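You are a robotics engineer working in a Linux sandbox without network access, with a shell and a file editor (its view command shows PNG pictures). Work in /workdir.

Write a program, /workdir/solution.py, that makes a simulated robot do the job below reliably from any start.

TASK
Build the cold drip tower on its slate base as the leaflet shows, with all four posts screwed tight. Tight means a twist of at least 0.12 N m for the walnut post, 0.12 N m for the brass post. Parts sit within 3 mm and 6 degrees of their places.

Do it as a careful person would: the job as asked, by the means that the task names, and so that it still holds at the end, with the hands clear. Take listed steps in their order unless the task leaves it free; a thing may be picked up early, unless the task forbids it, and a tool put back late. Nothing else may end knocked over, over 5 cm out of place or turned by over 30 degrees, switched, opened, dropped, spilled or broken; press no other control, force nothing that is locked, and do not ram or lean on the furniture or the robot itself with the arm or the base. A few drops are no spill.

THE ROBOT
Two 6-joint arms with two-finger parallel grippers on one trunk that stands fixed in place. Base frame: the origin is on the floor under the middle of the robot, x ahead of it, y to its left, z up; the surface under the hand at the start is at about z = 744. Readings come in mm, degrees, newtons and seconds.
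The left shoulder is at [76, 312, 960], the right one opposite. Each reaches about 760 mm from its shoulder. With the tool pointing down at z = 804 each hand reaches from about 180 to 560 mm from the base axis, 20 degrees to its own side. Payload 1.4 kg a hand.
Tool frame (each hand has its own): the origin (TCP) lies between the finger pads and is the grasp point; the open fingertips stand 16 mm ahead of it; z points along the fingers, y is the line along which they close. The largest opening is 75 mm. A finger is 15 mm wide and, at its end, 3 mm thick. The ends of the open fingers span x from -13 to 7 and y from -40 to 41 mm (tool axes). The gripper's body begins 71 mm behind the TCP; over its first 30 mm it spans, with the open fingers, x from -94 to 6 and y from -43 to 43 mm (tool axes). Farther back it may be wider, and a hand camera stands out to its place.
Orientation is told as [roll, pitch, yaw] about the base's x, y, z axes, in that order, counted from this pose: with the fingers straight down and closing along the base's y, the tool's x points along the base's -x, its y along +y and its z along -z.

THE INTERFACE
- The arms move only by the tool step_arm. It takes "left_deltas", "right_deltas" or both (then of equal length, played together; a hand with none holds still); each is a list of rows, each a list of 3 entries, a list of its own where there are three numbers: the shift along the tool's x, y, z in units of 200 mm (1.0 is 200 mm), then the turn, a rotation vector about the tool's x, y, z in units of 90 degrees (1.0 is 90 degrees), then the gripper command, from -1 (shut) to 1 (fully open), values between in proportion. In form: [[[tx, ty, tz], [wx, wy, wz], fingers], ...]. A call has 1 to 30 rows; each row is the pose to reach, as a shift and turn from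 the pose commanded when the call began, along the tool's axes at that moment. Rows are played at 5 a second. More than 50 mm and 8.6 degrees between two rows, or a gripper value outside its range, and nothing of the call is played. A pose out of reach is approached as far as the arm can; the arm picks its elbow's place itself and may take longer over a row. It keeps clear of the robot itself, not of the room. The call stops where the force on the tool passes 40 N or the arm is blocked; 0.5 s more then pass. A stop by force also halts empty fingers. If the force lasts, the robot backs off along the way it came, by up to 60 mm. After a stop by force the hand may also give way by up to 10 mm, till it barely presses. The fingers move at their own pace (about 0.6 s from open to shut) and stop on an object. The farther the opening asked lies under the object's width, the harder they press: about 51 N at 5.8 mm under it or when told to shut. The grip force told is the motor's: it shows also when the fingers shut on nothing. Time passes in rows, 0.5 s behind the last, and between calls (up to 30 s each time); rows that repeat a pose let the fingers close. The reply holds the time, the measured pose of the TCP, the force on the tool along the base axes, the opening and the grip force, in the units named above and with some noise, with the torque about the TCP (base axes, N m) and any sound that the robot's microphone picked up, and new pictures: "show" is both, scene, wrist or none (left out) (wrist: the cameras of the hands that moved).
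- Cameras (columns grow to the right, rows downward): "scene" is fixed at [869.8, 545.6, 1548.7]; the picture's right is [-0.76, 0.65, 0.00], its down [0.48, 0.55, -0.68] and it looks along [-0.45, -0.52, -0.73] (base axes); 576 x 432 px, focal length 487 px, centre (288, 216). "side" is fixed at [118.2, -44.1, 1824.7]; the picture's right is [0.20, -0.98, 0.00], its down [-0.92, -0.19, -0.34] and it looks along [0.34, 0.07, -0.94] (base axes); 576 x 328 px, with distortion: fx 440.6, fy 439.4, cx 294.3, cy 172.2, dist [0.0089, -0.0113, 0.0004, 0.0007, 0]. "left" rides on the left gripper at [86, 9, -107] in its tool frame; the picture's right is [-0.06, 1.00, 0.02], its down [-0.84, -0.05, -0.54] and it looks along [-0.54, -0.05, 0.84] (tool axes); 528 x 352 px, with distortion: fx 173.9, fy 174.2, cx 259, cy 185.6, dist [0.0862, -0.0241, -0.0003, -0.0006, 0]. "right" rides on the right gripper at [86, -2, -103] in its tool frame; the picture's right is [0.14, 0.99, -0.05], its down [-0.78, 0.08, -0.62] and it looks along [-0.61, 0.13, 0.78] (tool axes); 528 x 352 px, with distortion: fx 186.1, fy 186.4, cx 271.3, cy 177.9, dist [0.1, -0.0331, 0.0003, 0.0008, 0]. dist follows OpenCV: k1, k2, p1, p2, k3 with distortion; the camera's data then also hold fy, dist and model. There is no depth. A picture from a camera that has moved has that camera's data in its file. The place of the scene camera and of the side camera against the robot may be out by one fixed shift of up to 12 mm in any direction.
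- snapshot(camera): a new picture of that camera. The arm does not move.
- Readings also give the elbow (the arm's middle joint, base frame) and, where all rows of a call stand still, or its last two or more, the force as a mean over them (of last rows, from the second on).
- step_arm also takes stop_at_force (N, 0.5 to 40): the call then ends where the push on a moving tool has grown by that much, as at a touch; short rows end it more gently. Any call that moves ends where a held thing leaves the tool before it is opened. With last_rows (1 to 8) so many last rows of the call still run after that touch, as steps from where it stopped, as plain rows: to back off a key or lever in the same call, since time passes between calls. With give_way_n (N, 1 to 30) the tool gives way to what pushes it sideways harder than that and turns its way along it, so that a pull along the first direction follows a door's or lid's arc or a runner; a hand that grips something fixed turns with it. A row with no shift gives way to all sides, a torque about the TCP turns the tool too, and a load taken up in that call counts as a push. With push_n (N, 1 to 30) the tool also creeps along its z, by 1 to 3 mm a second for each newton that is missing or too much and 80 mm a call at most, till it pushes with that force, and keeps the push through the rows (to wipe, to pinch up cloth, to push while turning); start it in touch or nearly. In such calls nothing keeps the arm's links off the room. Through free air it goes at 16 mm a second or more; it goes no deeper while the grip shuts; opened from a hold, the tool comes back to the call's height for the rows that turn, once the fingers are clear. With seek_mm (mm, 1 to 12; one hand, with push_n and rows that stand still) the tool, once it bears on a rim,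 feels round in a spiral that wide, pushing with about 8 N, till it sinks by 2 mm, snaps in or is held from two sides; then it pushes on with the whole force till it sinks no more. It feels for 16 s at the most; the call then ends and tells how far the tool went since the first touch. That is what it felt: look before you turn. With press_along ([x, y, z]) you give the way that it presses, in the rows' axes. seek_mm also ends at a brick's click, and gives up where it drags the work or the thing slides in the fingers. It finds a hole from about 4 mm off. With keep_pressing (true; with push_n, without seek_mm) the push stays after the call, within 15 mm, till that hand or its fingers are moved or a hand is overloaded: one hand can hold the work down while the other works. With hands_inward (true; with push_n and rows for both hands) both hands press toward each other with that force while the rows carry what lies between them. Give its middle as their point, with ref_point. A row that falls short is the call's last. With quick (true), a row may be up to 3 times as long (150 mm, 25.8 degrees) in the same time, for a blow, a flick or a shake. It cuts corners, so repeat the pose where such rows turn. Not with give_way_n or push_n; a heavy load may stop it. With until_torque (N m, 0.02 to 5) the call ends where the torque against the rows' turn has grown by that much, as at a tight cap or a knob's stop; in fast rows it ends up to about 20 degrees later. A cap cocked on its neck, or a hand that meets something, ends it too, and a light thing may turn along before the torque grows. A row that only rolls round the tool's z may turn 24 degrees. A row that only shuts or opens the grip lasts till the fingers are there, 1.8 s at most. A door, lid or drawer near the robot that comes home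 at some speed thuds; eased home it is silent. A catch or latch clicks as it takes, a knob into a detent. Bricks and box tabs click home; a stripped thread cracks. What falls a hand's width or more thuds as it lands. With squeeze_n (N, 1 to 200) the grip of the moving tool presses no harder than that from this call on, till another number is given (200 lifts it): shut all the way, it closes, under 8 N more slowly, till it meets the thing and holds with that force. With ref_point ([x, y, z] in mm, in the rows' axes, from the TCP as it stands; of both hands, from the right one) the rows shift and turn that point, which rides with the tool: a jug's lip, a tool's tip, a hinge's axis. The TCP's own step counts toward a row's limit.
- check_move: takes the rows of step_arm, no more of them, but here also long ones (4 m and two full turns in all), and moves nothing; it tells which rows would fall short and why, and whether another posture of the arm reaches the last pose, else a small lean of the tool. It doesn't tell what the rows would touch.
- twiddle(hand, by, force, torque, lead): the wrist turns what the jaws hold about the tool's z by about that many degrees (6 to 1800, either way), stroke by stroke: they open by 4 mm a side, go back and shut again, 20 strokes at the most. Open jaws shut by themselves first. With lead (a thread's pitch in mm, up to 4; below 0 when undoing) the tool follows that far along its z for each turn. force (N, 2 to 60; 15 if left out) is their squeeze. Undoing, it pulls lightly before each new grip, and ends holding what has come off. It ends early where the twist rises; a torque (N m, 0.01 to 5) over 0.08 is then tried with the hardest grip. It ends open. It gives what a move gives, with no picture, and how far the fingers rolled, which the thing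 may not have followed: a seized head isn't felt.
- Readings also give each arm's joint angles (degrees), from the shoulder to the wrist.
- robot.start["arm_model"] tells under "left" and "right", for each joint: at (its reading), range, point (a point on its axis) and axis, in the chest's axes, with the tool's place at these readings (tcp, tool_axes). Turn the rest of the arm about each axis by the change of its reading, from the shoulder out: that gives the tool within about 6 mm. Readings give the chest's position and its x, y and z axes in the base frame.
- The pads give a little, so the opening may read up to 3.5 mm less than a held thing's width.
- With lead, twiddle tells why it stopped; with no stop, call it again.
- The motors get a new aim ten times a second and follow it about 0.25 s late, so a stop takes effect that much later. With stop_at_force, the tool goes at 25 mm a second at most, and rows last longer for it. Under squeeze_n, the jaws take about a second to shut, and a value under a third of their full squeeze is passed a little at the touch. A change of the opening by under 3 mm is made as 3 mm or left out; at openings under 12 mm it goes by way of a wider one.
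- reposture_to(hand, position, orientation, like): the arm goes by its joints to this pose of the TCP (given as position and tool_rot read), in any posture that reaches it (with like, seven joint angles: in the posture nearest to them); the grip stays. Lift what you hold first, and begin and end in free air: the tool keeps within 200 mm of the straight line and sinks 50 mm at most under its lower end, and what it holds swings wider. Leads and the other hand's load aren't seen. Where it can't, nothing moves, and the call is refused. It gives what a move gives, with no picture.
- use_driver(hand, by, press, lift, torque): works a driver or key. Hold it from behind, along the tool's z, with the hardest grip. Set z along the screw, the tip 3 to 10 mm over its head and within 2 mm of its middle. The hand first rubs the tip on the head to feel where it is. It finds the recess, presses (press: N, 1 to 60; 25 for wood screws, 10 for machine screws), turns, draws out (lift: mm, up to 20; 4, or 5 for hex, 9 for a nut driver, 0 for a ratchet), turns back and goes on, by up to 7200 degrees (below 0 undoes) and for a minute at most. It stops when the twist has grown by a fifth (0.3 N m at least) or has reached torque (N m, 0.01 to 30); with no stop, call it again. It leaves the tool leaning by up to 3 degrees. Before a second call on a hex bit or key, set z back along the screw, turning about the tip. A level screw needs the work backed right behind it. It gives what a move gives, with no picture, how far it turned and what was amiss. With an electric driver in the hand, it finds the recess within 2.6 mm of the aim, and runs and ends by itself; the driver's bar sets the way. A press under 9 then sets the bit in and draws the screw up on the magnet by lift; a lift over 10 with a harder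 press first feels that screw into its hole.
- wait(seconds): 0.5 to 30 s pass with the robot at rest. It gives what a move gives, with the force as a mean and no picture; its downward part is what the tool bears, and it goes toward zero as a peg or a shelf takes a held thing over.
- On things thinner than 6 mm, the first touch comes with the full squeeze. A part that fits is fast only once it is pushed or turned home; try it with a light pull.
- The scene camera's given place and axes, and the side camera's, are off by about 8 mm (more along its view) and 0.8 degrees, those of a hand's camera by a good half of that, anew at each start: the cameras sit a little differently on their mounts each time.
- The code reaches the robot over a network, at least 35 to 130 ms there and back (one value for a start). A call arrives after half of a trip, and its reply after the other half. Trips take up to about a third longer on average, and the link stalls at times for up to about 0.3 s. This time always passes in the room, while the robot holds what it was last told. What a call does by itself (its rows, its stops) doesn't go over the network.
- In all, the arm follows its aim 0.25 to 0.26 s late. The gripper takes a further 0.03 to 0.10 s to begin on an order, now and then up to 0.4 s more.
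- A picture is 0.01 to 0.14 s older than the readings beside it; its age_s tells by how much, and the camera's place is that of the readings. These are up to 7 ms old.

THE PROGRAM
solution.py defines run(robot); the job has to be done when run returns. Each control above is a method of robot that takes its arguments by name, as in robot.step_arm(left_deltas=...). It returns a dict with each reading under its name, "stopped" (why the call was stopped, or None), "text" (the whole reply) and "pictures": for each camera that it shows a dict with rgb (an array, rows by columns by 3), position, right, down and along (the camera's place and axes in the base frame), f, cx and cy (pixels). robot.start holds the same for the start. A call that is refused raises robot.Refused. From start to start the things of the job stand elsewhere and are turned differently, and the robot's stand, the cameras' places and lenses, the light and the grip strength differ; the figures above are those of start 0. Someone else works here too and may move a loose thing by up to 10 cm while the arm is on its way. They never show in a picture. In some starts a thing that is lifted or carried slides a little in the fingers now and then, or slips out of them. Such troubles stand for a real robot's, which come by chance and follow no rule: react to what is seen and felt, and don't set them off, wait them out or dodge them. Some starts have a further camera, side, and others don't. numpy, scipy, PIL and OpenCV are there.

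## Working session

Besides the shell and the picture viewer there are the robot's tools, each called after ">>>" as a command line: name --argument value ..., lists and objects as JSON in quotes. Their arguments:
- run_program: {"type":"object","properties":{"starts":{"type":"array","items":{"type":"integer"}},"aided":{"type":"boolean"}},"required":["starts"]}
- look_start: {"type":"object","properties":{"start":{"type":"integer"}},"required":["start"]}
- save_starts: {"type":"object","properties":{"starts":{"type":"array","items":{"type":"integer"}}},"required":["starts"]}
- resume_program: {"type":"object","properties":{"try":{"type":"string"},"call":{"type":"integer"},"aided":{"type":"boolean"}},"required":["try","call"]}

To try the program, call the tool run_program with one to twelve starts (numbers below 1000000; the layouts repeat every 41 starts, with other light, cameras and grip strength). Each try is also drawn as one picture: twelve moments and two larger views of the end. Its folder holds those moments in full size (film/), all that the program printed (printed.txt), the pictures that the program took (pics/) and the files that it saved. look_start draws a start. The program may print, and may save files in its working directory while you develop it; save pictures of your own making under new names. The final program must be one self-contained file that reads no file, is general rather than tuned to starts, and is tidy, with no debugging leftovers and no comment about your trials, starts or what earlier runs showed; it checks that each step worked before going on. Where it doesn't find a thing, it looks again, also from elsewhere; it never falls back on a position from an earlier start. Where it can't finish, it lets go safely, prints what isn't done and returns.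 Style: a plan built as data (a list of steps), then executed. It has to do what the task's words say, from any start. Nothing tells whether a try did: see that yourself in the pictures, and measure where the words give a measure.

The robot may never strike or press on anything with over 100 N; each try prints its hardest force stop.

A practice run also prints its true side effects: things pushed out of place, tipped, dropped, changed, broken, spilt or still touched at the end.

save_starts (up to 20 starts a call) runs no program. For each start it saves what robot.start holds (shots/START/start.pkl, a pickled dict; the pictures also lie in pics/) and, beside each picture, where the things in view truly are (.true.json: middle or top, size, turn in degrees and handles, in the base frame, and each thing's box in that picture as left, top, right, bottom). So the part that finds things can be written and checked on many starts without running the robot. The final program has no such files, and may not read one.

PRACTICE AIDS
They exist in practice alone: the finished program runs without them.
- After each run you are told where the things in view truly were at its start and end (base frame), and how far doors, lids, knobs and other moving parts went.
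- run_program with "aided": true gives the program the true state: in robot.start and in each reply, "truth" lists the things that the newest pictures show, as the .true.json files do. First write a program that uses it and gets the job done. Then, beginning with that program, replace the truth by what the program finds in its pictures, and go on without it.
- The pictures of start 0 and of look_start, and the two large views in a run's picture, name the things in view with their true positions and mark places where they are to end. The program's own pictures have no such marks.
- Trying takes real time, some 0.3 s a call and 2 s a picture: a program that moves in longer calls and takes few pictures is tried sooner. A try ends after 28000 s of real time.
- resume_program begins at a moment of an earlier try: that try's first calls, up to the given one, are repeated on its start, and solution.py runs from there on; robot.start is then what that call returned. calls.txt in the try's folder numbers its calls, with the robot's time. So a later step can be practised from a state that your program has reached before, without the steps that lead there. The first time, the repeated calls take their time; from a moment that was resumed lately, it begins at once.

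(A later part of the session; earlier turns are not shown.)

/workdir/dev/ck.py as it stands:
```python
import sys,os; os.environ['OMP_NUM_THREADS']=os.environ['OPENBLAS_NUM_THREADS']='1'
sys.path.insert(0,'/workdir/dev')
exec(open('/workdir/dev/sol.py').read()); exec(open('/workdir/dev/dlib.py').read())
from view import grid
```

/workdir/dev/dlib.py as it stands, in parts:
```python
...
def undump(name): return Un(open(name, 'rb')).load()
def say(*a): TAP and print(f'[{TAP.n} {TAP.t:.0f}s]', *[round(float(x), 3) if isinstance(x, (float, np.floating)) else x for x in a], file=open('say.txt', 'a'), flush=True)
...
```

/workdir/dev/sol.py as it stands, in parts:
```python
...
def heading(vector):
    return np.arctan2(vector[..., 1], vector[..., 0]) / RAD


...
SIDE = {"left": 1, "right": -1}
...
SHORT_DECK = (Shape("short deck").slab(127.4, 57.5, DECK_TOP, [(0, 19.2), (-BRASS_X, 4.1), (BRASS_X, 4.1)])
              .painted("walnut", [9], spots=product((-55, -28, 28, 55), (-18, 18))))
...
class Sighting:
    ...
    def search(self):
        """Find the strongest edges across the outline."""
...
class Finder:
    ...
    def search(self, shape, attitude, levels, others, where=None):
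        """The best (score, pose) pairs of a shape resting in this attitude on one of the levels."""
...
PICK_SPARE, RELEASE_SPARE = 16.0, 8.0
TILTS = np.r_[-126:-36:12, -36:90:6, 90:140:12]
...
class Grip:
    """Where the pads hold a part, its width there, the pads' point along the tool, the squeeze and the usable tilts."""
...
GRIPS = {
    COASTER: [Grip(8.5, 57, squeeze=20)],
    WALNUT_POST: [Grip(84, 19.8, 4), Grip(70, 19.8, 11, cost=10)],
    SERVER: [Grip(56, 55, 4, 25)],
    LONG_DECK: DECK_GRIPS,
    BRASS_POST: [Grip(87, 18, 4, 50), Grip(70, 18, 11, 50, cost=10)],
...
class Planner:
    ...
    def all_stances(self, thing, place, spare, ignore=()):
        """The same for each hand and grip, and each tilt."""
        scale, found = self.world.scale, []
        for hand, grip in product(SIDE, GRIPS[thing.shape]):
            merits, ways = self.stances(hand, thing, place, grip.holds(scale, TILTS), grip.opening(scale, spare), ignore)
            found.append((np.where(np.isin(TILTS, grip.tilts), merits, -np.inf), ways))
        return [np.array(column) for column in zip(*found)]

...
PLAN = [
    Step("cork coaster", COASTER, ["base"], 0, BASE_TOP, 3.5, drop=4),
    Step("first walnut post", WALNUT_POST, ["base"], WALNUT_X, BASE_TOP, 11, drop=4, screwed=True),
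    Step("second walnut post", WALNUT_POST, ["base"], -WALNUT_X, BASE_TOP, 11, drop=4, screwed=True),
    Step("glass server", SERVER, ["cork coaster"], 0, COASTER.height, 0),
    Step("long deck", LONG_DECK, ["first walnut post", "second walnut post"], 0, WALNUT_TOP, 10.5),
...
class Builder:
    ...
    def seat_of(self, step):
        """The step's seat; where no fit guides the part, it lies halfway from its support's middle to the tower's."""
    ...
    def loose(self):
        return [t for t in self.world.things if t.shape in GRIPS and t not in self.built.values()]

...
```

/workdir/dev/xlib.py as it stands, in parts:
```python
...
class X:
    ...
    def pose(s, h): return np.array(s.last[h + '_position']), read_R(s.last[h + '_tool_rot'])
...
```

View /workdir/tmp/stops031.png

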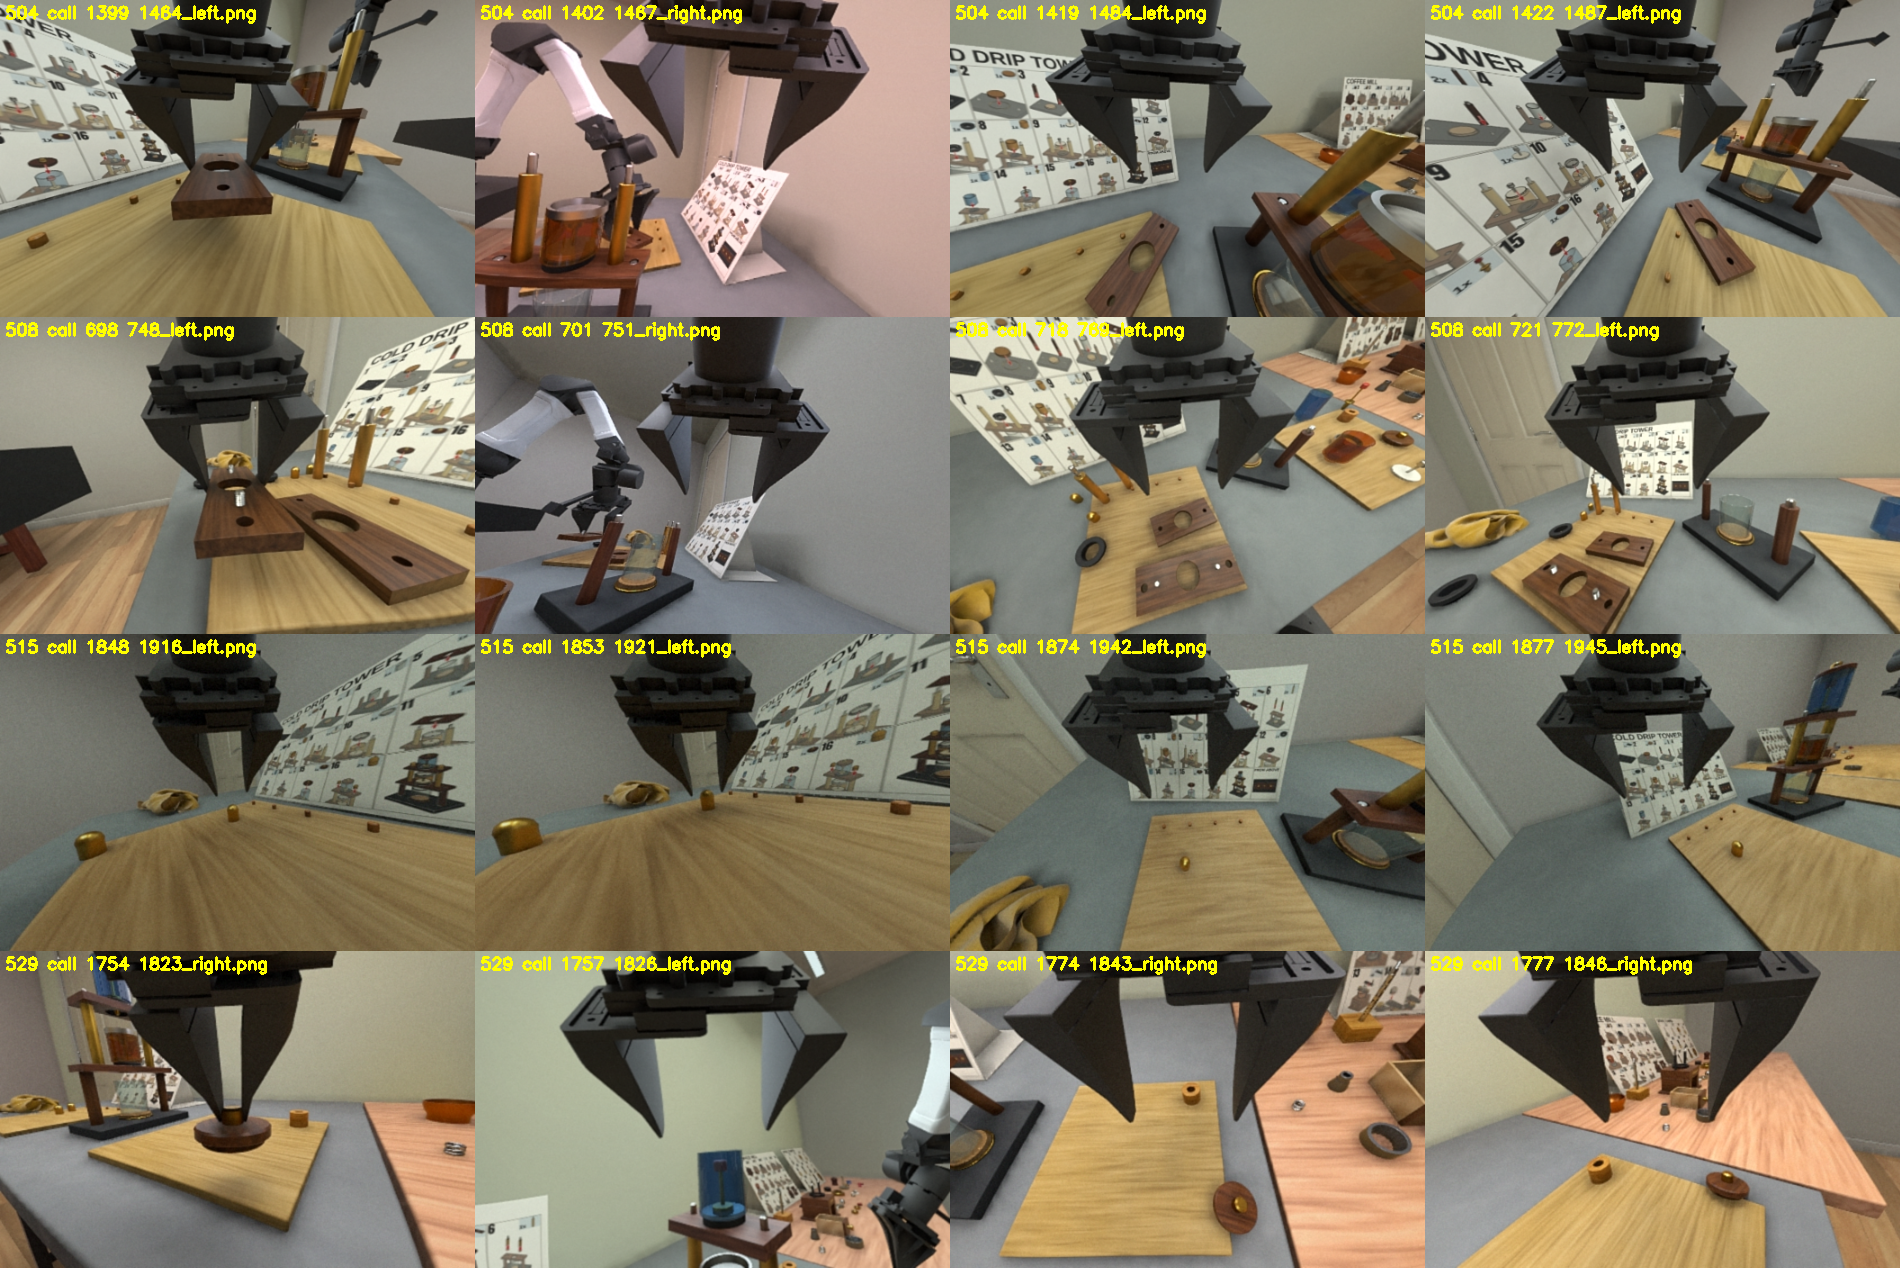

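>>> run_program --starts '[533,538,550,591,554,555,559,564,566,569]'

```text
start 533: the program ran to its end; ended at 3067 s after 2102 calls; force stops 0; side effects: none; picture: runs/032_start533/film.png
truly, at the start (base frame, mm): slate tower base middle [502.0, -83.0, 760.0], turned -179.0 degrees; cork coaster middle [331.0, -250.0, 759.0], turned -11.0 degrees; glass server middle [572.0, -256.0, 792.0], turned 155.0 degrees; long deck middle [316.0, -18.0, 763.0], turned 77.0 degrees; short deck middle [439.0, 142.0, 761.0], turned -103.0 degrees; black seat ring middle [318.0, 261.0, 763.0], turned -67.0 degrees; brass finial middle [589.0, 330.0, 754.0], turned 95.0 degrees; black seat ring middle [475.0, 298.0, 763.0], turned 105.0 degrees; brass finial middle [464.0, 250.0, 768.0], turned -123.0 degrees; amber grounds glass middle [424.0, -256.0, 790.0], turned 109.0 degrees; white filter middle [339.0, -333.0, 776.0], turned -89.0 degrees; drip spreader middle [465.0, -327.0, 763.0], turned -97.0 degrees; blue water glass middle [540.0, -332.0, 797.0], turned 148.0 degrees; drip nozzle middle [579.0, -416.0, 796.0], turned -89.0 degrees; walnut cover middle [438.0, -460.0, 768.0], turned -60.0 degrees; walnut post middle [538.0, 152.0, 811.0], turned 96.0 degrees
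truly, at the end (base frame, mm): slate tower base middle [501.0, -83.0, 760.0], turned -179.0 degrees; cork coaster middle [501.0, -82.0, 770.0], turned -19.0 degrees; glass server middle [500.0, -83.0, 812.0], turned 175.0 degrees; long deck middle [502.0, -83.0, 879.0], turned 1.0 degrees; short deck middle [501.0, -83.0, 992.0], turned -179.0 degrees; black seat ring middle [501.0, -84.0, 880.0], turned -89.0 degrees; brass finial middle [555.0, -82.0, 1012.0], turned 62.0 degrees; black seat ring middle [501.0, -83.0, 998.0], turned 7.0 degrees; brass finial middle [449.0, -84.0, 1012.0], turned -154.0 degrees; amber grounds glass middle [500.0, -84.0, 908.0], turned 100.0 degrees; white filter middle [501.0, -84.0, 914.0], turned -52.0 degrees; drip spreader middle [501.0, -84.0, 945.0], turned -68.0 degrees; blue water glass middle [500.0, -82.0, 1034.0], turned -173.0 degrees; drip nozzle middle [500.0, -82.0, 1025.0], turned -50.0 degrees; walnut cover middle [500.0, -81.0, 1084.0], turned -8.0 degrees; walnut post middle [425.0, -84.0, 822.0], turned 31.0 degrees

start 538: the program ran to its end; ended at 2284 s after 1677 calls; force stops 0; side effects: none; picture: runs/032_start538/film.png
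truly, at the start (base frame, mm): slate tower base middle [414.0, 50.0, 762.0], turned 18.0 degrees; cork coaster middle [345.0, -157.0, 761.0], turned -89.0 degrees; glass server middle [499.0, -153.0, 790.0], turned 158.0 degrees; long deck middle [352.0, 248.0, 767.0], turned -93.0 degrees; short deck middle [427.0, 248.0, 762.0], turned 93.0 degrees; black seat ring middle [406.0, 399.0, 764.0], turned 85.0 degrees; brass finial middle [570.0, 364.0, 759.0], turned -175.0 degrees; black seat ring middle [486.0, 414.0, 764.0], turned -136.0 degrees; brass finial middle [323.0, 363.0, 769.0], turned -79.0 degrees; amber grounds glass middle [537.0, -288.0, 788.0], turned -92.0 degrees; white filter middle [310.0, -249.0, 776.0], turned -104.0 degrees; drip spreader middle [403.0, -263.0, 763.0], turned 65.0 degrees; blue water glass middle [408.0, -181.0, 794.0], turned 36.0 degrees; drip nozzle middle [468.0, -344.0, 793.0], turned 20.0 degrees; walnut cover middle [425.0, -398.0, 761.0], turned -5.0 degrees; walnut post middle [538.0, 377.0, 807.0], turned -107.0 degrees
truly, at the end (base frame, mm): slate tower base middle [413.0, 51.0, 762.0], turned 17.0 degrees; cork coaster middle [413.0, 51.0, 770.0], turned -83.0 degrees; glass server middle [413.0, 51.0, 808.0], turned -175.0 degrees; long deck middle [413.0, 51.0, 868.0], turned -163.0 degrees; short deck middle [413.0, 52.0, 970.0], turned -163.0 degrees; black seat ring middle [413.0, 52.0, 869.0], turned 138.0 degrees; brass finial middle [368.0, 37.0, 988.0], turned 174.0 degrees; black seat ring middle [412.0, 51.0, 976.0], turned 170.0 degrees; brass finial middle [459.0, 66.0, 988.0], turned 121.0 degrees; amber grounds glass middle [413.0, 53.0, 895.0], turned -74.0 degrees; white filter middle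 [413.0, 53.0, 900.0], turned -117.0 degrees; drip spreader middle [413.0, 53.0, 927.0], turned 60.0 degrees; blue water glass middle [412.0, 51.0, 1008.0], turned 53.0 degrees; drip nozzle middle [412.0, 51.0, 999.0], turned 81.0 degrees; walnut cover middle [412.0, 51.0, 1053.0], turned 64.0 degrees; walnut post middle [348.0, 30.0, 817.0], turned 28.0 degrees

start 550: the program ran to its end; ended at 2927 s after 2098 calls; force stops 0; side effects: none; picture: runs/032_start550/film.png
truly, at the start (base frame, mm): slate tower base middle [436.0, 47.0, 746.0], turned 175.0 degrees; cork coaster middle [287.0, -133.0, 745.0], turned -36.0 degrees; glass server middle [439.0, -248.0, 776.0], turned 74.0 degrees; long deck middle [272.0, 270.0, 752.0], turned 158.0 degrees; short deck middle [232.0, 83.0, 736.0], turned -172.0 degrees; black seat ring middle [207.0, 414.0, 749.0], turned 73.0 degrees; brass finial middle [430.0, 445.0, 743.0], turned -178.0 degrees; black seat ring middle [320.0, 442.0, 744.0], turned 36.0 degrees; brass finial middle [435.0, 377.0, 754.0], turned 112.0 degrees; amber grounds glass middle [361.0, -127.0, 774.0], turned 23.0 degrees; white filter middle [288.0, -244.0, 761.0], turned 21.0 degrees; drip spreader middle [374.0, -215.0, 748.0], turned -13.0 degrees; blue water glass middle [477.0, -139.0, 781.0], turned 106.0 degrees; drip nozzle middle [580.0, -297.0, 742.0], turned -73.0 degrees; walnut cover middle [350.0, -385.0, 751.0], turned -47.0 degrees; walnut post middle [405.0, 209.0, 795.0], turned 4.0 degrees
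truly, at the end (base frame, mm): slate tower base middle [436.0, 48.0, 746.0], turned 175.0 degrees; cork coaster middle [436.0, 47.0, 755.0], turned -10.0 degrees; glass server middle [436.0, 48.0, 796.0], turned 95.0 degrees; long deck middle [436.0, 48.0, 861.0], turned 175.0 degrees; short deck middle [435.0, 48.0, 970.0], turned 175.0 degrees; black seat ring middle [435.0, 48.0, 976.0], turned -57.0 degrees; brass finial middle [385.0, 52.0, 989.0], turned 146.0 degrees; black seat ring middle [436.0, 48.0, 861.0], turned -114.0 degrees; brass finial middle [487.0, 43.0, 989.0], turned 163.0 degrees; amber grounds glass middle [437.0, 48.0, 889.0], turned 72.0 degrees; white filter middle [437.0, 48.0, 894.0], turned 9.0 degrees; drip spreader middle [437.0, 48.0, 924.0], turned 13.0 degrees; blue water glass middle [434.0, 48.0, 1010.0], turned 123.0 degrees; drip nozzle middle [434.0, 49.0, 1001.0], turned -99.0 degrees; walnut cover middle [434.0, 49.0, 1058.0], turned 74.0 degrees; walnut post middle [362.0, 54.0, 806.0], turned 36.0 degrees

start 591: the program ran to its end; ended at 2046 s after 1524 calls; force stops 0; side effects: none; picture: runs/032_start591/film.png
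truly, at the start (base frame, mm): slate tower base middle [436.0, 47.0, 746.0], turned 175.0 degrees; cork coaster middle [287.0, -133.0, 745.0], turned -36.0 degrees; glass server middle [439.0, -248.0, 776.0], turned 74.0 degrees; long deck middle [272.0, 270.0, 752.0], turned 158.0 degrees; short deck middle [232.0, 83.0, 736.0], turned -172.0 degrees; black seat ring middle [207.0, 414.0, 749.0], turned 73.0 degrees; brass finial middle [430.0, 444.0, 743.0], turned -178.0 degrees; black seat ring middle [320.0, 442.0, 744.0], turned 36.0 degrees; brass finial middle [435.0, 376.0, 754.0], turned 112.0 degrees; amber grounds glass middle [361.0, -127.0, 774.0], turned 23.0 degrees; white filter middle [288.0, -244.0, 761.0], turned 21.0 degrees; drip spreader middle [373.0, -215.0, 748.0], turned -13.0 degrees; blue water glass middle [477.0, -139.0, 781.0], turned 106.0 degrees; drip nozzle middle [580.0, -297.0, 742.0], turned -73.0 degrees; walnut cover middle [350.0, -385.0, 751.0], turned -47.0 degrees; walnut post middle [405.0, 209.0, 795.0], turned 4.0 degrees
truly, at the end (base frame, mm): slate tower base middle [436.0, 48.0, 746.0], turned 175.0 degrees; cork coaster middle [436.0, 47.0, 755.0], turned 70.0 degrees; glass server middle [437.0, 48.0, 796.0], turned 106.0 degrees; long deck middle [436.0, 48.0, 861.0], turned 175.0 degrees; short deck middle [232.0, 83.0, 736.0], turned -172.0 degrees; black seat ring middle [207.0, 414.0, 749.0], turned 73.0 degrees; brass finial middle [430.0, 444.0, 743.0], turned -178.0 degrees; black seat ring middle [435.0, 47.0, 861.0], turned -110.0 degrees; brass finial middle [435.0, 376.0, 754.0], turned 112.0 degrees; amber grounds glass middle [435.0, 47.0, 889.0], turned 71.0 degrees; white filter middle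 [435.0, 47.0, 894.0], turned -2.0 degrees; drip spreader middle [436.0, 46.0, 924.0], turned -2.0 degrees; blue water glass middle [477.0, -139.0, 781.0], turned 106.0 degrees; drip nozzle middle [580.0, -297.0, 742.0], turned -73.0 degrees; walnut cover middle [350.0, -385.0, 751.0], turned -47.0 degrees; walnut post middle [362.0, 54.0, 806.0], turned 26.0 degrees
Stopped, because no hand can take the short deck to its place. Not done: short deck, upper seat ring, blue glass, drip nozzle, walnut cover, first finial, second finial.

start 554: the program ran to its end; ended at 2713 s after 1875 calls; force stops 0; side effects: none; picture: runs/032_start554/film.png
truly, at the start (base frame, mm): slate tower base middle [496.0, 119.0, 746.0], turned -92.0 degrees; cork coaster middle [343.0, -93.0, 745.0], turned 36.0 degrees; glass server middle [455.0, -90.0, 774.0], turned 35.0 degrees; long deck middle [294.0, 361.0, 752.0], turned 5.0 degrees; short deck middle [323.0, 165.0, 737.0], turned 30.0 degrees; black seat ring middle [265.0, 480.0, 748.0], turned 98.0 degrees; brass finial middle [308.0, 520.0, 743.0], turned 68.0 degrees; black seat ring middle [417.0, 505.0, 748.0], turned 128.0 degrees; brass finial middle [313.0, 448.0, 753.0], turned -161.0 degrees; amber grounds glass middle [513.0, -61.0, 772.0], turned 54.0 degrees; white filter middle [366.0, -180.0, 760.0], turned 171.0 degrees; drip spreader middle [445.0, -171.0, 748.0], turned 9.0 degrees; blue water glass middle [568.0, -152.0, 779.0], turned 48.0 degrees; drip nozzle middle [331.0, -280.0, 768.0], turned 51.0 degrees; walnut cover middle [496.0, -241.0, 753.0], turned -54.0 degrees; walnut post middle [466.0, 346.0, 792.0], turned -131.0 degrees
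truly, at the end (base frame, mm): slate tower base middle [496.0, 120.0, 746.0], turned -92.0 degrees; cork coaster middle [496.0, 120.0, 754.0], turned 65.0 degrees; glass server middle [494.0, 119.0, 792.0], turned 74.0 degrees; long deck middle [496.0, 120.0, 853.0], turned 87.0 degrees; short deck middle [496.0, 120.0, 955.0], turned -93.0 degrees; black seat ring middle [496.0, 120.0, 960.0], turned 75.0 degrees; brass finial middle [498.0, 168.0, 972.0], turned -75.0 degrees; black seat ring middle [497.0, 120.0, 853.0], turned 51.0 degrees; brass finial middle [494.0, 72.0, 972.0], turned -108.0 degrees; amber grounds glass middle [497.0, 120.0, 879.0], turned 79.0 degrees; white filter middle [497.0, 120.0, 884.0], turned -144.0 degrees; drip spreader middle [498.0, 120.0, 912.0], turned -13.0 degrees; blue water glass middle [496.0, 119.0, 993.0], turned 63.0 degrees; drip nozzle middle [496.0, 119.0, 984.0], turned 40.0 degrees; walnut cover middle [496.0, 119.0, 1037.0], turned -18.0 degrees; walnut post middle [493.0, 51.0, 802.0], turned -56.0 degrees

start 555: the program ran to its end; ended at 2782 s after 1973 calls; force stops 0; side effects: none; picture: runs/032_start555/film.png
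truly, at the start (base frame, mm): slate tower base middle [441.0, -36.0, 761.0], turned -10.0 degrees; cork coaster middle [247.0, -181.0, 760.0], turned 79.0 degrees; glass server middle [451.0, -182.0, 793.0], turned -124.0 degrees; long deck middle [297.0, 236.0, 768.0], turned 85.0 degrees; short deck middle [390.0, 229.0, 762.0], turned 85.0 degrees; black seat ring middle [301.0, 400.0, 764.0], turned -27.0 degrees; brass finial middle [401.0, 328.0, 769.0], turned 123.0 degrees; black seat ring middle [382.0, 412.0, 764.0], turned -44.0 degrees; brass finial middle [537.0, 253.0, 769.0], turned -124.0 degrees; amber grounds glass middle [361.0, -190.0, 791.0], turned -40.0 degrees; white filter middle [244.0, -270.0, 777.0], turned -87.0 degrees; drip spreader middle [312.0, -271.0, 763.0], turned 151.0 degrees; blue water glass middle [428.0, -305.0, 798.0], turned 111.0 degrees; drip nozzle middle [335.0, -321.0, 797.0], turned -168.0 degrees; walnut cover middle [222.0, -355.0, 769.0], turned -98.0 degrees; walnut post middle [484.0, 188.0, 813.0], turned 143.0 degrees
truly, at the end (base frame, mm): slate tower base middle [441.0, -35.0, 761.0], turned -10.0 degrees; cork coaster middle [441.0, -34.0, 771.0], turned 49.0 degrees; glass server middle [441.0, -36.0, 813.0], turned -107.0 degrees; long deck middle [441.0, -35.0, 882.0], turned -10.0 degrees; short deck middle [440.0, -34.0, 996.0], turned -10.0 degrees; black seat ring middle [440.0, -34.0, 1003.0], turned -29.0 degrees; brass finial middle [493.0, -44.0, 1017.0], turned 143.0 degrees; black seat ring middle [441.0, -34.0, 882.0], turned -85.0 degrees; brass finial middle [388.0, -25.0, 1017.0], turned -164.0 degrees; amber grounds glass middle [440.0, -34.0, 911.0], turned -54.0 degrees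; white filter middle [441.0, -32.0, 917.0], turned -170.0 degrees; drip spreader middle [440.0, -33.0, 948.0], turned -136.0 degrees; blue water glass middle [439.0, -34.0, 1039.0], turned 142.0 degrees; drip nozzle middle [440.0, -34.0, 1030.0], turned 171.0 degrees; walnut cover middle [439.0, -34.0, 1090.0], turned -66.0 degrees; walnut post middle [365.0, -21.0, 824.0], turned -148.0 degrees

start 559: the program ran to its end; ended at 3213 s after 2242 calls; force stops 0; side effects: none; picture: runs/032_start559/film.png
truly, at the start (base frame, mm): slate tower base middle [429.0, -21.0, 759.0], turned 143.0 degrees; cork coaster middle [326.0, -203.0, 758.0], turned -49.0 degrees; glass server middle [516.0, -321.0, 790.0], turned -148.0 degrees; long deck middle [344.0, 209.0, 765.0], turned 90.0 degrees; short deck middle [446.0, 187.0, 759.0], turned -104.0 degrees; black seat ring middle [321.0, 372.0, 761.0], turned -25.0 degrees; brass finial middle [414.0, 287.0, 766.0], turned 154.0 degrees; black seat ring middle [441.0, 383.0, 761.0], turned 55.0 degrees; brass finial middle [488.0, 300.0, 766.0], turned 105.0 degrees; amber grounds glass middle [425.0, -181.0, 788.0], turned 145.0 degrees; white filter middle [333.0, -312.0, 775.0], turned 38.0 degrees; drip spreader middle [424.0, -278.0, 761.0], turned 97.0 degrees; blue water glass middle [523.0, -208.0, 795.0], turned -28.0 degrees; drip nozzle middle [392.0, -380.0, 794.0], turned 139.0 degrees; walnut cover middle [338.0, -393.0, 767.0], turned 151.0 degrees; walnut post middle [526.0, 351.0, 809.0], turned -141.0 degrees
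truly, at the end (base frame, mm): slate tower base middle [429.0, -20.0, 759.0], turned 143.0 degrees; cork coaster middle [429.0, -20.0, 768.0], turned -16.0 degrees; glass server middle [428.0, -20.0, 810.0], turned -111.0 degrees; long deck middle [428.0, -20.0, 876.0], turned 143.0 degrees; short deck middle [428.0, -20.0, 988.0], turned -37.0 degrees; black seat ring middle [428.0, -19.0, 995.0], turned -141.0 degrees; brass finial middle [470.0, -52.0, 1008.0], turned 163.0 degrees; black seat ring middle [429.0, -19.0, 877.0], turned -40.0 degrees; brass finial middle [386.0, 12.0, 1008.0], turned -152.0 degrees; amber grounds glass middle [429.0, -19.0, 905.0], turned 109.0 degrees; white filter middle [430.0, -18.0, 911.0], turned 93.0 degrees; drip spreader middle [430.0, -19.0, 942.0], turned 93.0 degrees; blue water glass middle [428.0, -19.0, 1030.0], turned -8.0 degrees; drip nozzle middle [428.0, -18.0, 1021.0], turned -176.0 degrees; walnut cover middle [427.0, -18.0, 1080.0], turned 154.0 degrees; walnut post middle [489.0, -65.0, 820.0], turned 120.0 degrees

start 564: the program ran to its end; ended at 3991 s after 2691 calls; force stops 1, the hardest at 40 N; side effects: none; picture: runs/032_start564/film.png
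truly, at the start (base frame, mm): slate tower base middle [481.0, 35.0, 747.0], turned -103.0 degrees; cork coaster middle [263.0, 397.0, 746.0], turned 107.0 degrees; glass server middle [346.0, 366.0, 776.0], turned -164.0 degrees; long deck middle [347.0, -182.0, 753.0], turned 3.0 degrees; short deck middle [350.0, -258.0, 748.0], turned 5.0 degrees; black seat ring middle [311.0, 443.0, 740.0], turned 51.0 degrees; brass finial middle [474.0, 456.0, 744.0], turned 167.0 degrees; black seat ring middle [517.0, -283.0, 750.0], turned 16.0 degrees; brass finial middle [528.0, 401.0, 741.0], turned -95.0 degrees; amber grounds glass middle [459.0, 318.0, 774.0], turned -127.0 degrees; white filter middle [314.0, 257.0, 762.0], turned -84.0 degrees; drip spreader middle [368.0, 293.0, 749.0], turned 74.0 degrees; blue water glass middle [470.0, 387.0, 781.0], turned 40.0 degrees; drip nozzle middle [460.0, 247.0, 780.0], turned -85.0 degrees; walnut cover middle [369.0, 184.0, 754.0], turned -149.0 degrees; walnut post middle [503.0, -371.0, 794.0], turned 46.0 degrees
truly, at the end (base frame, mm): slate tower base middle [481.0, 34.0, 747.0], turned -104.0 degrees; cork coaster middle [480.0, 35.0, 756.0], turned 106.0 degrees; glass server middle [479.0, 37.0, 795.0], turned 144.0 degrees; long deck middle [481.0, 34.0, 857.0], turned 76.0 degrees; short deck middle [481.0, 35.0, 962.0], turned 76.0 degrees; black seat ring middle [480.0, 34.0, 968.0], turned -44.0 degrees; brass finial middle [493.0, 82.0, 980.0], turned 87.0 degrees; black seat ring middle [481.0, 34.0, 858.0], turned 46.0 degrees; brass finial middle [469.0, -13.0, 980.0], turned 175.0 degrees; amber grounds glass middle [481.0, 34.0, 884.0], turned 94.0 degrees; white filter middle [481.0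, 34.0, 890.0], turned -78.0 degrees; drip spreader middle [481.0, 34.0, 918.0], turned 9.0 degrees; blue water glass middle [479.0, 34.0, 1001.0], turned 9.0 degrees; drip nozzle middle [480.0, 34.0, 992.0], turned -107.0 degrees; walnut cover middle [479.0, 33.0, 1047.0], turned -170.0 degrees; walnut post middle [464.0, -34.0, 804.0], turned -152.0 degrees

start 566: the program ran to its end; ended at 2543 s after 1919 calls; force stops 0; side effects: none; picture: runs/032_start566/film.png
truly, at the start (base frame, mm): slate tower base middle [470.0, -40.0, 747.0], turned -169.0 degrees; cork coaster middle [399.0, -154.0, 746.0], turned 54.0 degrees; glass server middle [572.0, -163.0, 775.0], turned -11.0 degrees; long deck middle [330.0, 280.0, 752.0], turned 85.0 degrees; short deck middle [419.0, 249.0, 747.0], turned 90.0 degrees; black seat ring middle [295.0, 388.0, 749.0], turned 72.0 degrees; brass finial middle [459.0, 355.0, 754.0], turned -111.0 degrees; black seat ring middle [407.0, 404.0, 749.0], turned -149.0 degrees; brass finial middle [579.0, 294.0, 744.0], turned -8.0 degrees; amber grounds glass middle [466.0, -201.0, 773.0], turned -48.0 degrees; white filter middle [400.0, -227.0, 761.0], turned 140.0 degrees; drip spreader middle [469.0, -287.0, 749.0], turned 140.0 degrees; blue water glass middle [564.0, -292.0, 780.0], turned -115.0 degrees; drip nozzle middle [503.0, -365.0, 779.0], turned 92.0 degrees; walnut cover middle [381.0, -413.0, 749.0], turned -166.0 degrees; walnut post middle [518.0, 213.0, 793.0], turned -51.0 degrees
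truly, at the end (base frame, mm): slate tower base middle [469.0, -40.0, 747.0], turned -171.0 degrees; cork coaster middle [470.0, -40.0, 755.0], turned 92.0 degrees; glass server middle [469.0, -40.0, 793.0], turned 3.0 degrees; long deck middle [469.0, -40.0, 854.0], turned 9.0 degrees; short deck middle [469.0, -40.0, 955.0], turned 9.0 degrees; black seat ring middle [470.0, -40.0, 961.0], turned -52.0 degrees; brass finial middle [516.0, -32.0, 973.0], turned -162.0 degrees; black seat ring middle [469.0, -40.0, 854.0], turned -170.0 degrees; brass finial middle [422.0, -47.0, 973.0], turned -28.0 degrees; amber grounds glass middle [469.0, -40.0, 880.0], turned -45.0 degrees; white filter middle [469.0, -40.0, 885.0], turned 142.0 degrees; drip spreader middle [469.0, -39.0, 913.0], turned 168.0 degrees; blue water glass middle [470.0, -41.0, 993.0], turned -87.0 degrees; drip nozzle middle [470.0, -41.0, 985.0], turned 136.0 degrees; walnut cover middle [471.0, -41.0, 1038.0], turned -96.0 degrees; walnut post middle [402.0, -51.0, 802.0], turned -23.0 degrees

start 569: the program ran to its end; ended at 2672 s after 1956 calls; force stops 0; side effects: none; picture: runs/032_start569/film.png
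truly, at the start (base frame, mm): slate tower base middle [454.0, -11.0, 748.0], turned -20.0 degrees; cork coaster middle [408.0, -215.0, 747.0], turned 42.0 degrees; glass server middle [601.0, -188.0, 775.0], turned 115.0 degrees; long deck middle [372.0, 241.0, 753.0], turned 87.0 degrees; short deck middle [455.0, 214.0, 748.0], turned 81.0 degrees; black seat ring middle [313.0, 371.0, 746.0], turned 132.0 degrees; brass finial middle [595.0, 384.0, 745.0], turned -135.0 degrees; black seat ring middle [430.0, 371.0, 750.0], turned -164.0 degrees; brass finial middle [432.0, 307.0, 754.0], turned 122.0 degrees; amber grounds glass middle [485.0, -191.0, 773.0], turned 95.0 degrees; white filter middle [427.0, -335.0, 762.0], turned -130.0 degrees; drip spreader middle [544.0, -269.0, 750.0], turned 126.0 degrees; blue water glass middle [647.0, -253.0, 770.0], turned -174.0 degrees; drip nozzle middle [622.0, -391.0, 779.0], turned -52.0 degrees; walnut cover middle [526.0, -388.0, 755.0], turned -162.0 degrees; walnut post middle [524.0, 356.0, 793.0], turned -22.0 degrees
truly, at the end (base frame, mm): slate tower base middle [455.0, -15.0, 748.0], turned -24.0 degrees; cork coaster middle [455.0, -15.0, 756.0], turned 157.0 degrees; glass server middle [456.0, -15.0, 793.0], turned 119.0 degrees; long deck middle [455.0, -15.0, 852.0], turned 156.0 degrees; short deck middle [455.0, -14.0, 951.0], turned 156.0 degrees; black seat ring middle [456.0, -15.0, 852.0], turned -173.0 degrees; brass finial middle [412.0, 4.0, 969.0], turned -177.0 degrees; black seat ring middle [455.0, -15.0, 957.0], turned 139.0 degrees; brass finial middle [498.0, -33.0, 969.0], turned 151.0 degrees; amber grounds glass middle [455.0, -15.0, 878.0], turned 87.0 degrees; white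 filter middle [455.0, -15.0, 883.0], turned -73.0 degrees; drip spreader middle [456.0, -14.0, 910.0], turned 129.0 degrees; blue water glass middle [455.0, -14.0, 988.0], turned -137.0 degrees; drip nozzle middle [455.0, -14.0, 980.0], turned -9.0 degrees; walnut cover middle [456.0, -15.0, 1032.0], turned -117.0 degrees; walnut post middle [393.0, 12.0, 802.0], turned -26.0 degrees
```

```bash
cd /workdir; for r in 029_start386 028_start345; do grep -E "STEP short deck|plan short_deck" runs/$r/say.txt | head -12; done; cd dev; cat > t95.py <<'E'
import sys,re
from ck import *
np.set_printoptions(linewidth=250,precision=0,suppress=True)
for r in sys.argv[1:]:
    n=int(re.search(r'\[(\d+) \d+s\] STEP short deck',open(f'../runs/{r}/say.txt').read())[1])
    b=undump(f'../runs/{r}/c{n:04d}.pkl'); b.planner.whim=0
    step=[s for s in PLAN if s.name not in b.built][0]; seat=b.seat_of(step)
    t=[t for t in b.loose() if t.shape is step.shape][0]; print(r,t.pose[:3,3],heading(t.pose[:,0]),b.world.base.pose[:3,3])
    GRIPS[SHORT_DECK]=[Grip(9.5,58,squeeze=50,ahead=x) for x in (0,-22,22,-36,36,-50,50)]+[Grip(8.5,10.5,squeeze=50,aside=y,tilts=range(-40,50)) for y in (-24,24)]
    picks,_=b.planner.all_stances(t,None,PICK_SPARE); places,_=b.planner.all_stances(t,seat,RELEASE_SPARE)
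    free,_=b.planner.all_stances(t,None,PICK_SPARE,list(b.built.values())[1:])
    f=lambda p:' '.join(f'{a}:{m:.0f}' for a,m in zip(TILTS,p) if np.isfinite(m))
    for (h,g),p,q,w in zip(product(SIDE,GRIPS[t.shape]),picks,places,free):
        print(h,g.ahead,g.aside,'| pick',f(p),'| no tower',f(w),'| place',f(q)[:60])
E
python3 t95.py 029_start386 028_start345; grep -n -A8 "^ROBOT_SOLIDS" ../src/*.py
```

```text
[1483 2044s] STEP short deck
[1483 2044s]  plan short_deck [224.  85. 733.] lean 1 left tilt -126 grip 0 merit -inf 
[1488 2055s]  plan short_deck [224.  86. 734.] lean 0 left tilt -126 grip 0 merit -inf 
[1488 2055s]  plan short_deck [224.  86. 734.] lean 0 left tilt -126 grip 0 merit -inf 
[1491 2057s]  plan short_deck [224.  86. 734.] lean 0 left tilt -126 grip 0 merit -inf 
[1491 2057s]  plan short_deck [224.  86. 734.] lean 0 left tilt -126 grip 0 merit -inf 
[1494 2060s]  plan short_deck [224.  86. 734.] lean 0 left tilt -126 grip 0 merit -inf 
[1494 2060s]  plan short_deck [224.  86. 734.] lean 0 left tilt -126 grip 0 merit -inf 
[1497 2062s]  plan short_deck [224.  86. 734.] lean 0 left tilt -126 grip 0 merit -inf 
[1497 2062s]  plan short_deck [224.  86. 734.] lean 0 left tilt -6 grip 1 merit -80.7 RELAY
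[1500 2066s]  plan short_deck [223.  86. 735.] lean 0 left tilt -6 grip 1 merit -58.1 RELAY
[1540 2124s]  plan short_deck [467. 518. 736.] lean 1 left tilt 42 grip 0 merit -0.6 
[1449 1994s] STEP short deck
[1449 1994s]  plan short_deck [228.  84. 733.] lean 0 left tilt -126 grip 0 merit -inf 
[1454 2004s]  plan short_deck [228.  84. 733.] lean 0 left tilt -126 grip 0 merit -inf 
[1454 2004s]  plan short_deck [228.  84. 733.] lean 0 left tilt -126 grip 0 merit -inf 
[1457 2006s]  plan short_deck [228.  85. 733.] lean 0 left tilt -126 grip 0 merit -inf 
[1457 2006s]  plan short_deck [228.  85. 733.] lean 0 left tilt -126 grip 0 merit -inf 
[1460 2009s]  plan short_deck [228.  85. 734.] lean 0 right tilt -18 grip 1 merit -80.9 RELAY
[1503 2078s]  plan short_deck [218.  56. 733.] lean 0 left tilt -126 grip 0 merit -inf 
[1506 2085s]  plan short_deck [217.  56. 733.] lean 0 left tilt -126 grip 0 merit -inf 
[1506 2085s]  plan short_deck [217.  56. 733.] lean 0 left tilt -12 grip 1 merit -59.3 RELAY
[1509 2090s]  plan short_deck [218.  56. 733.] lean 0 left tilt -12 grip 1 merit -58.8 RELAY
[1556 2155s]  plan short_deck [322. 336. 742.] lean 0 left tilt 42 grip 0 merit -1.6 
029_start386 [224.  85. 733.] 8.325949852153727 [428.  50. 734.]
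left 0 0.0 | pick  | no tower -24:-9 -18:-7 -12:-19 | place 24:-6 30:-5 36:-5 42:-5 48:-5 54:-6 60:-6 66:-7 72:-8 78:-9 
left -22 0.0 | pick  | no tower -30:-10 -24:-7 -18:-8 -12:-16 | place 18:-12 24:-6 30:-5 36:-5 42:-5 48:-5 54:-6 60:-6 66:-7 72:-8
left 22 0.0 | pick  | no tower -18:-8 -12:-5 | place 24:-8 30:-5 36:-5 42:-5 48:-5 54:-6 60:-6 66:-7 72:-11
left -36 0.0 | pick  | no tower -36:-29 -30:-7 -24:-7 -18:-8 -12:-15 | place 18:-9 24:-6 30:-5 36:-5 42:-5 48:-5 54:-6 60:-6 66:-7 72:-8 
left 36 0.0 | pick  | no tower -24:-15 -18:-7 -12:-5 -6:-5 | place 30:-5 36:-5 42:-5 48:-5 54:-6 60:-6 66:-7 72:-10
left -50 0.0 | pick -12:-14 | no tower -36:-8 -30:-7 -24:-7 -18:-8 -12:-14 | place 18:-8 24:-6 30:-5 36:-5 42:-5 48:-5 54:-6 60:-6 66:-7 72:-8 
left 50 0.0 | pick  | no tower -18:-11 -12:-6 -6:-5 0:-4 6:-48 | place 30:-6 36:-5 42:-5 48:-5 54:-5 60:-6 66:-7 72:-7 78:-14
left 0.0 -24 | pick  | no tower -24:-9 -18:-6 -12:-37 | place 24:-7 30:-5 36:-5 42:-5 48:-5
left 0.0 24 | pick  | no tower -24:-8 -18:-9 -12:-28 | place 18:-13 24:-6 30:-5 36:-5 42:-5 48:-5
right 0 0.0 | pick  | no tower  | place 36:-14 42:-7 48:-6 54:-7 60:-7 66:-8 72:-9 78:-10 84:-12 90:
right -22 0.0 | pick  | no tower  | place 36:-8 42:-7 48:-7 54:-7 60:-7 66:-8 72:-10 78:-16 84:-40
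right 22 0.0 | pick  | no tower -18:-14 | place 42:-8 48:-6 54:-6 60:-7 66:-8 72:-12
right -36 0.0 | pick  | no tower  | place 36:-8 42:-7 48:-7 54:-7 60:-7 66:-9 72:-17
right 36 0.0 | pick  | no tower -12:-8 | place 42:-10 48:-7 54:-7 60:-7 66:-8 72:-11
right -50 0.0 | pick  | no tower  | place 36:-8 42:-7 48:-7 54:-7 60:-8 66:-16
right 50 0.0 | pick  | no tower -12:-10 -6:-7 | place -42:-19 -36:-17 -30:-18 -24:-22 48:-7 54:-7 60:-7 66:-8 72:-
right 0.0 -24 | pick  | no tower -24:-13 | place 30:-11 36:-7 42:-6 48:-6
right 0.0 24 | pick  | no tower  | place 48:-7
028_start345 [228.  84. 733.] 8.692455341325816 [432.  51. 733.]
left 0 0.0 | pick  | no tower -24:-8 -18:-6 | place 24:-6 30:-5 36:-5 42:-5 48:-5 54:-6 60:-6 66:-7 72:-8 78:-9 
left -22 0.0 | pick  | no tower -30:-9 -24:-8 -18:-24 | place 18:-13 24:-6 30:-5 36:-5 42:-5 48:-5 54:-6 60:-6 66:-7 72:-8
left 22 0.0 | pick  | no tower -18:-7 -12:-5 -6:-8 | place 24:-8 30:-5 36:-5 42:-5 48:-5 54:-6 60:-6 66:-7 72:-11
left -36 0.0 | pick  | no tower -36:-8 -30:-8 -24:-11 -18:-21 | place 18:-10 24:-6 30:-5 36:-5 42:-5 48:-5 54:-6 60:-6 66:-7 72:-8
left 36 0.0 | pick  | no tower -24:-12 -18:-7 -12:-5 -6:-5 0:-7 | place 30:-5 36:-5 42:-5 48:-5 54:-6 60:-6 66:-7 72:-10
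left -50 0.0 | pick  | no tower -36:-9 -30:-10 -24:-11 -18:-20 | place 18:-8 24:-6 30:-5 36:-5 42:-5 48:-5 54:-6 60:-6 66:-7 72:-8 
left 50 0.0 | pick  | no tower -24:-32 -18:-9 -12:-6 -6:-5 0:-4 6:-8 | place 30:-7 36:-5 42:-5 48:-5 54:-6 60:-6 66:-7 72:-7 78:-14
left 0.0 -24 | pick  | no tower -24:-8 -18:-6 -12:-20 | place 24:-7 30:-5 36:-5 42:-5 48:-5
left 0.0 24 | pick  | no tower -24:-8 -18:-7 | place 18:-14 24:-6 30:-5 36:-5 42:-5 48:-5
right 0 0.0 | pick  | no tower -24:-24 | place 36:-10 42:-7 48:-6 54:-7 60:-7 66:-8 72:-9 78:-10 84:-12 90:
right -22 0.0 | pick  | no tower  | place 36:-8 42:-7 48:-7 54:-7 60:-7 66:-8 72:-11 78:-18 90:-44
right 22 0.0 | pick  | no tower -18:-12 | place 42:-7 48:-6 54:-6 60:-7 66:-8 72:-12
right -36 0.0 | pick -30:-58 -24:-77 | no tower -30:-58 -24:-77 | place 36:-8 42:-7 48:-7 54:-7 60:-7 66:-10 72:-20
right 36 0.0 | pick  | no tower -12:-10 | place 42:-8 48:-6 54:-6 60:-7 66:-8 72:-11
right -50 0.0 | pick  | no tower  | place 30:-23 36:-8 42:-7 48:-7 54:-7 60:-8 66:-19
right 50 0.0 | pick  | no tower -12:-9 -6:-9 | place -42:-21 -36:-19 -30:-21 42:-17 48:-7 54:-7 60:-7 66:-8 72:-9
right 0.0 -24 | pick  | no tower -24:-12 | place 30:-10 36:-7 42:-6 48:-6
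right 0.0 24 | pick  | no tower  | place 42:-12 48:-7
../src/c_vision.py:3:ROBOT_SOLIDS = np.array([block((-160, -430, 790), (160, 430, 860)), block((-100, -110, 0), (100, 110, 790)),
../src/c_vision.py-4-                         block((-60, -60, 0), (60, 60, 1800))]
../src/c_vision.py-5-                        + [prism(0, *profile) @ inverse(stand) for stand in STANDS.values()
../src/c_vision.py-6-                           for profile in (((56, -100), (66, 30)), ((66, 30), (36, 130)))])
../src/c_vision.py-7-ROBOT_SHADE = ROBOT_SOLIDS[:3] - (0, 0, 0, 8)
../src/c_vision.py-8-
../src/c_vision.py-9-
../src/c_vision.py-10-@dataclass
../src/c_vision.py-11-class Posture:
```

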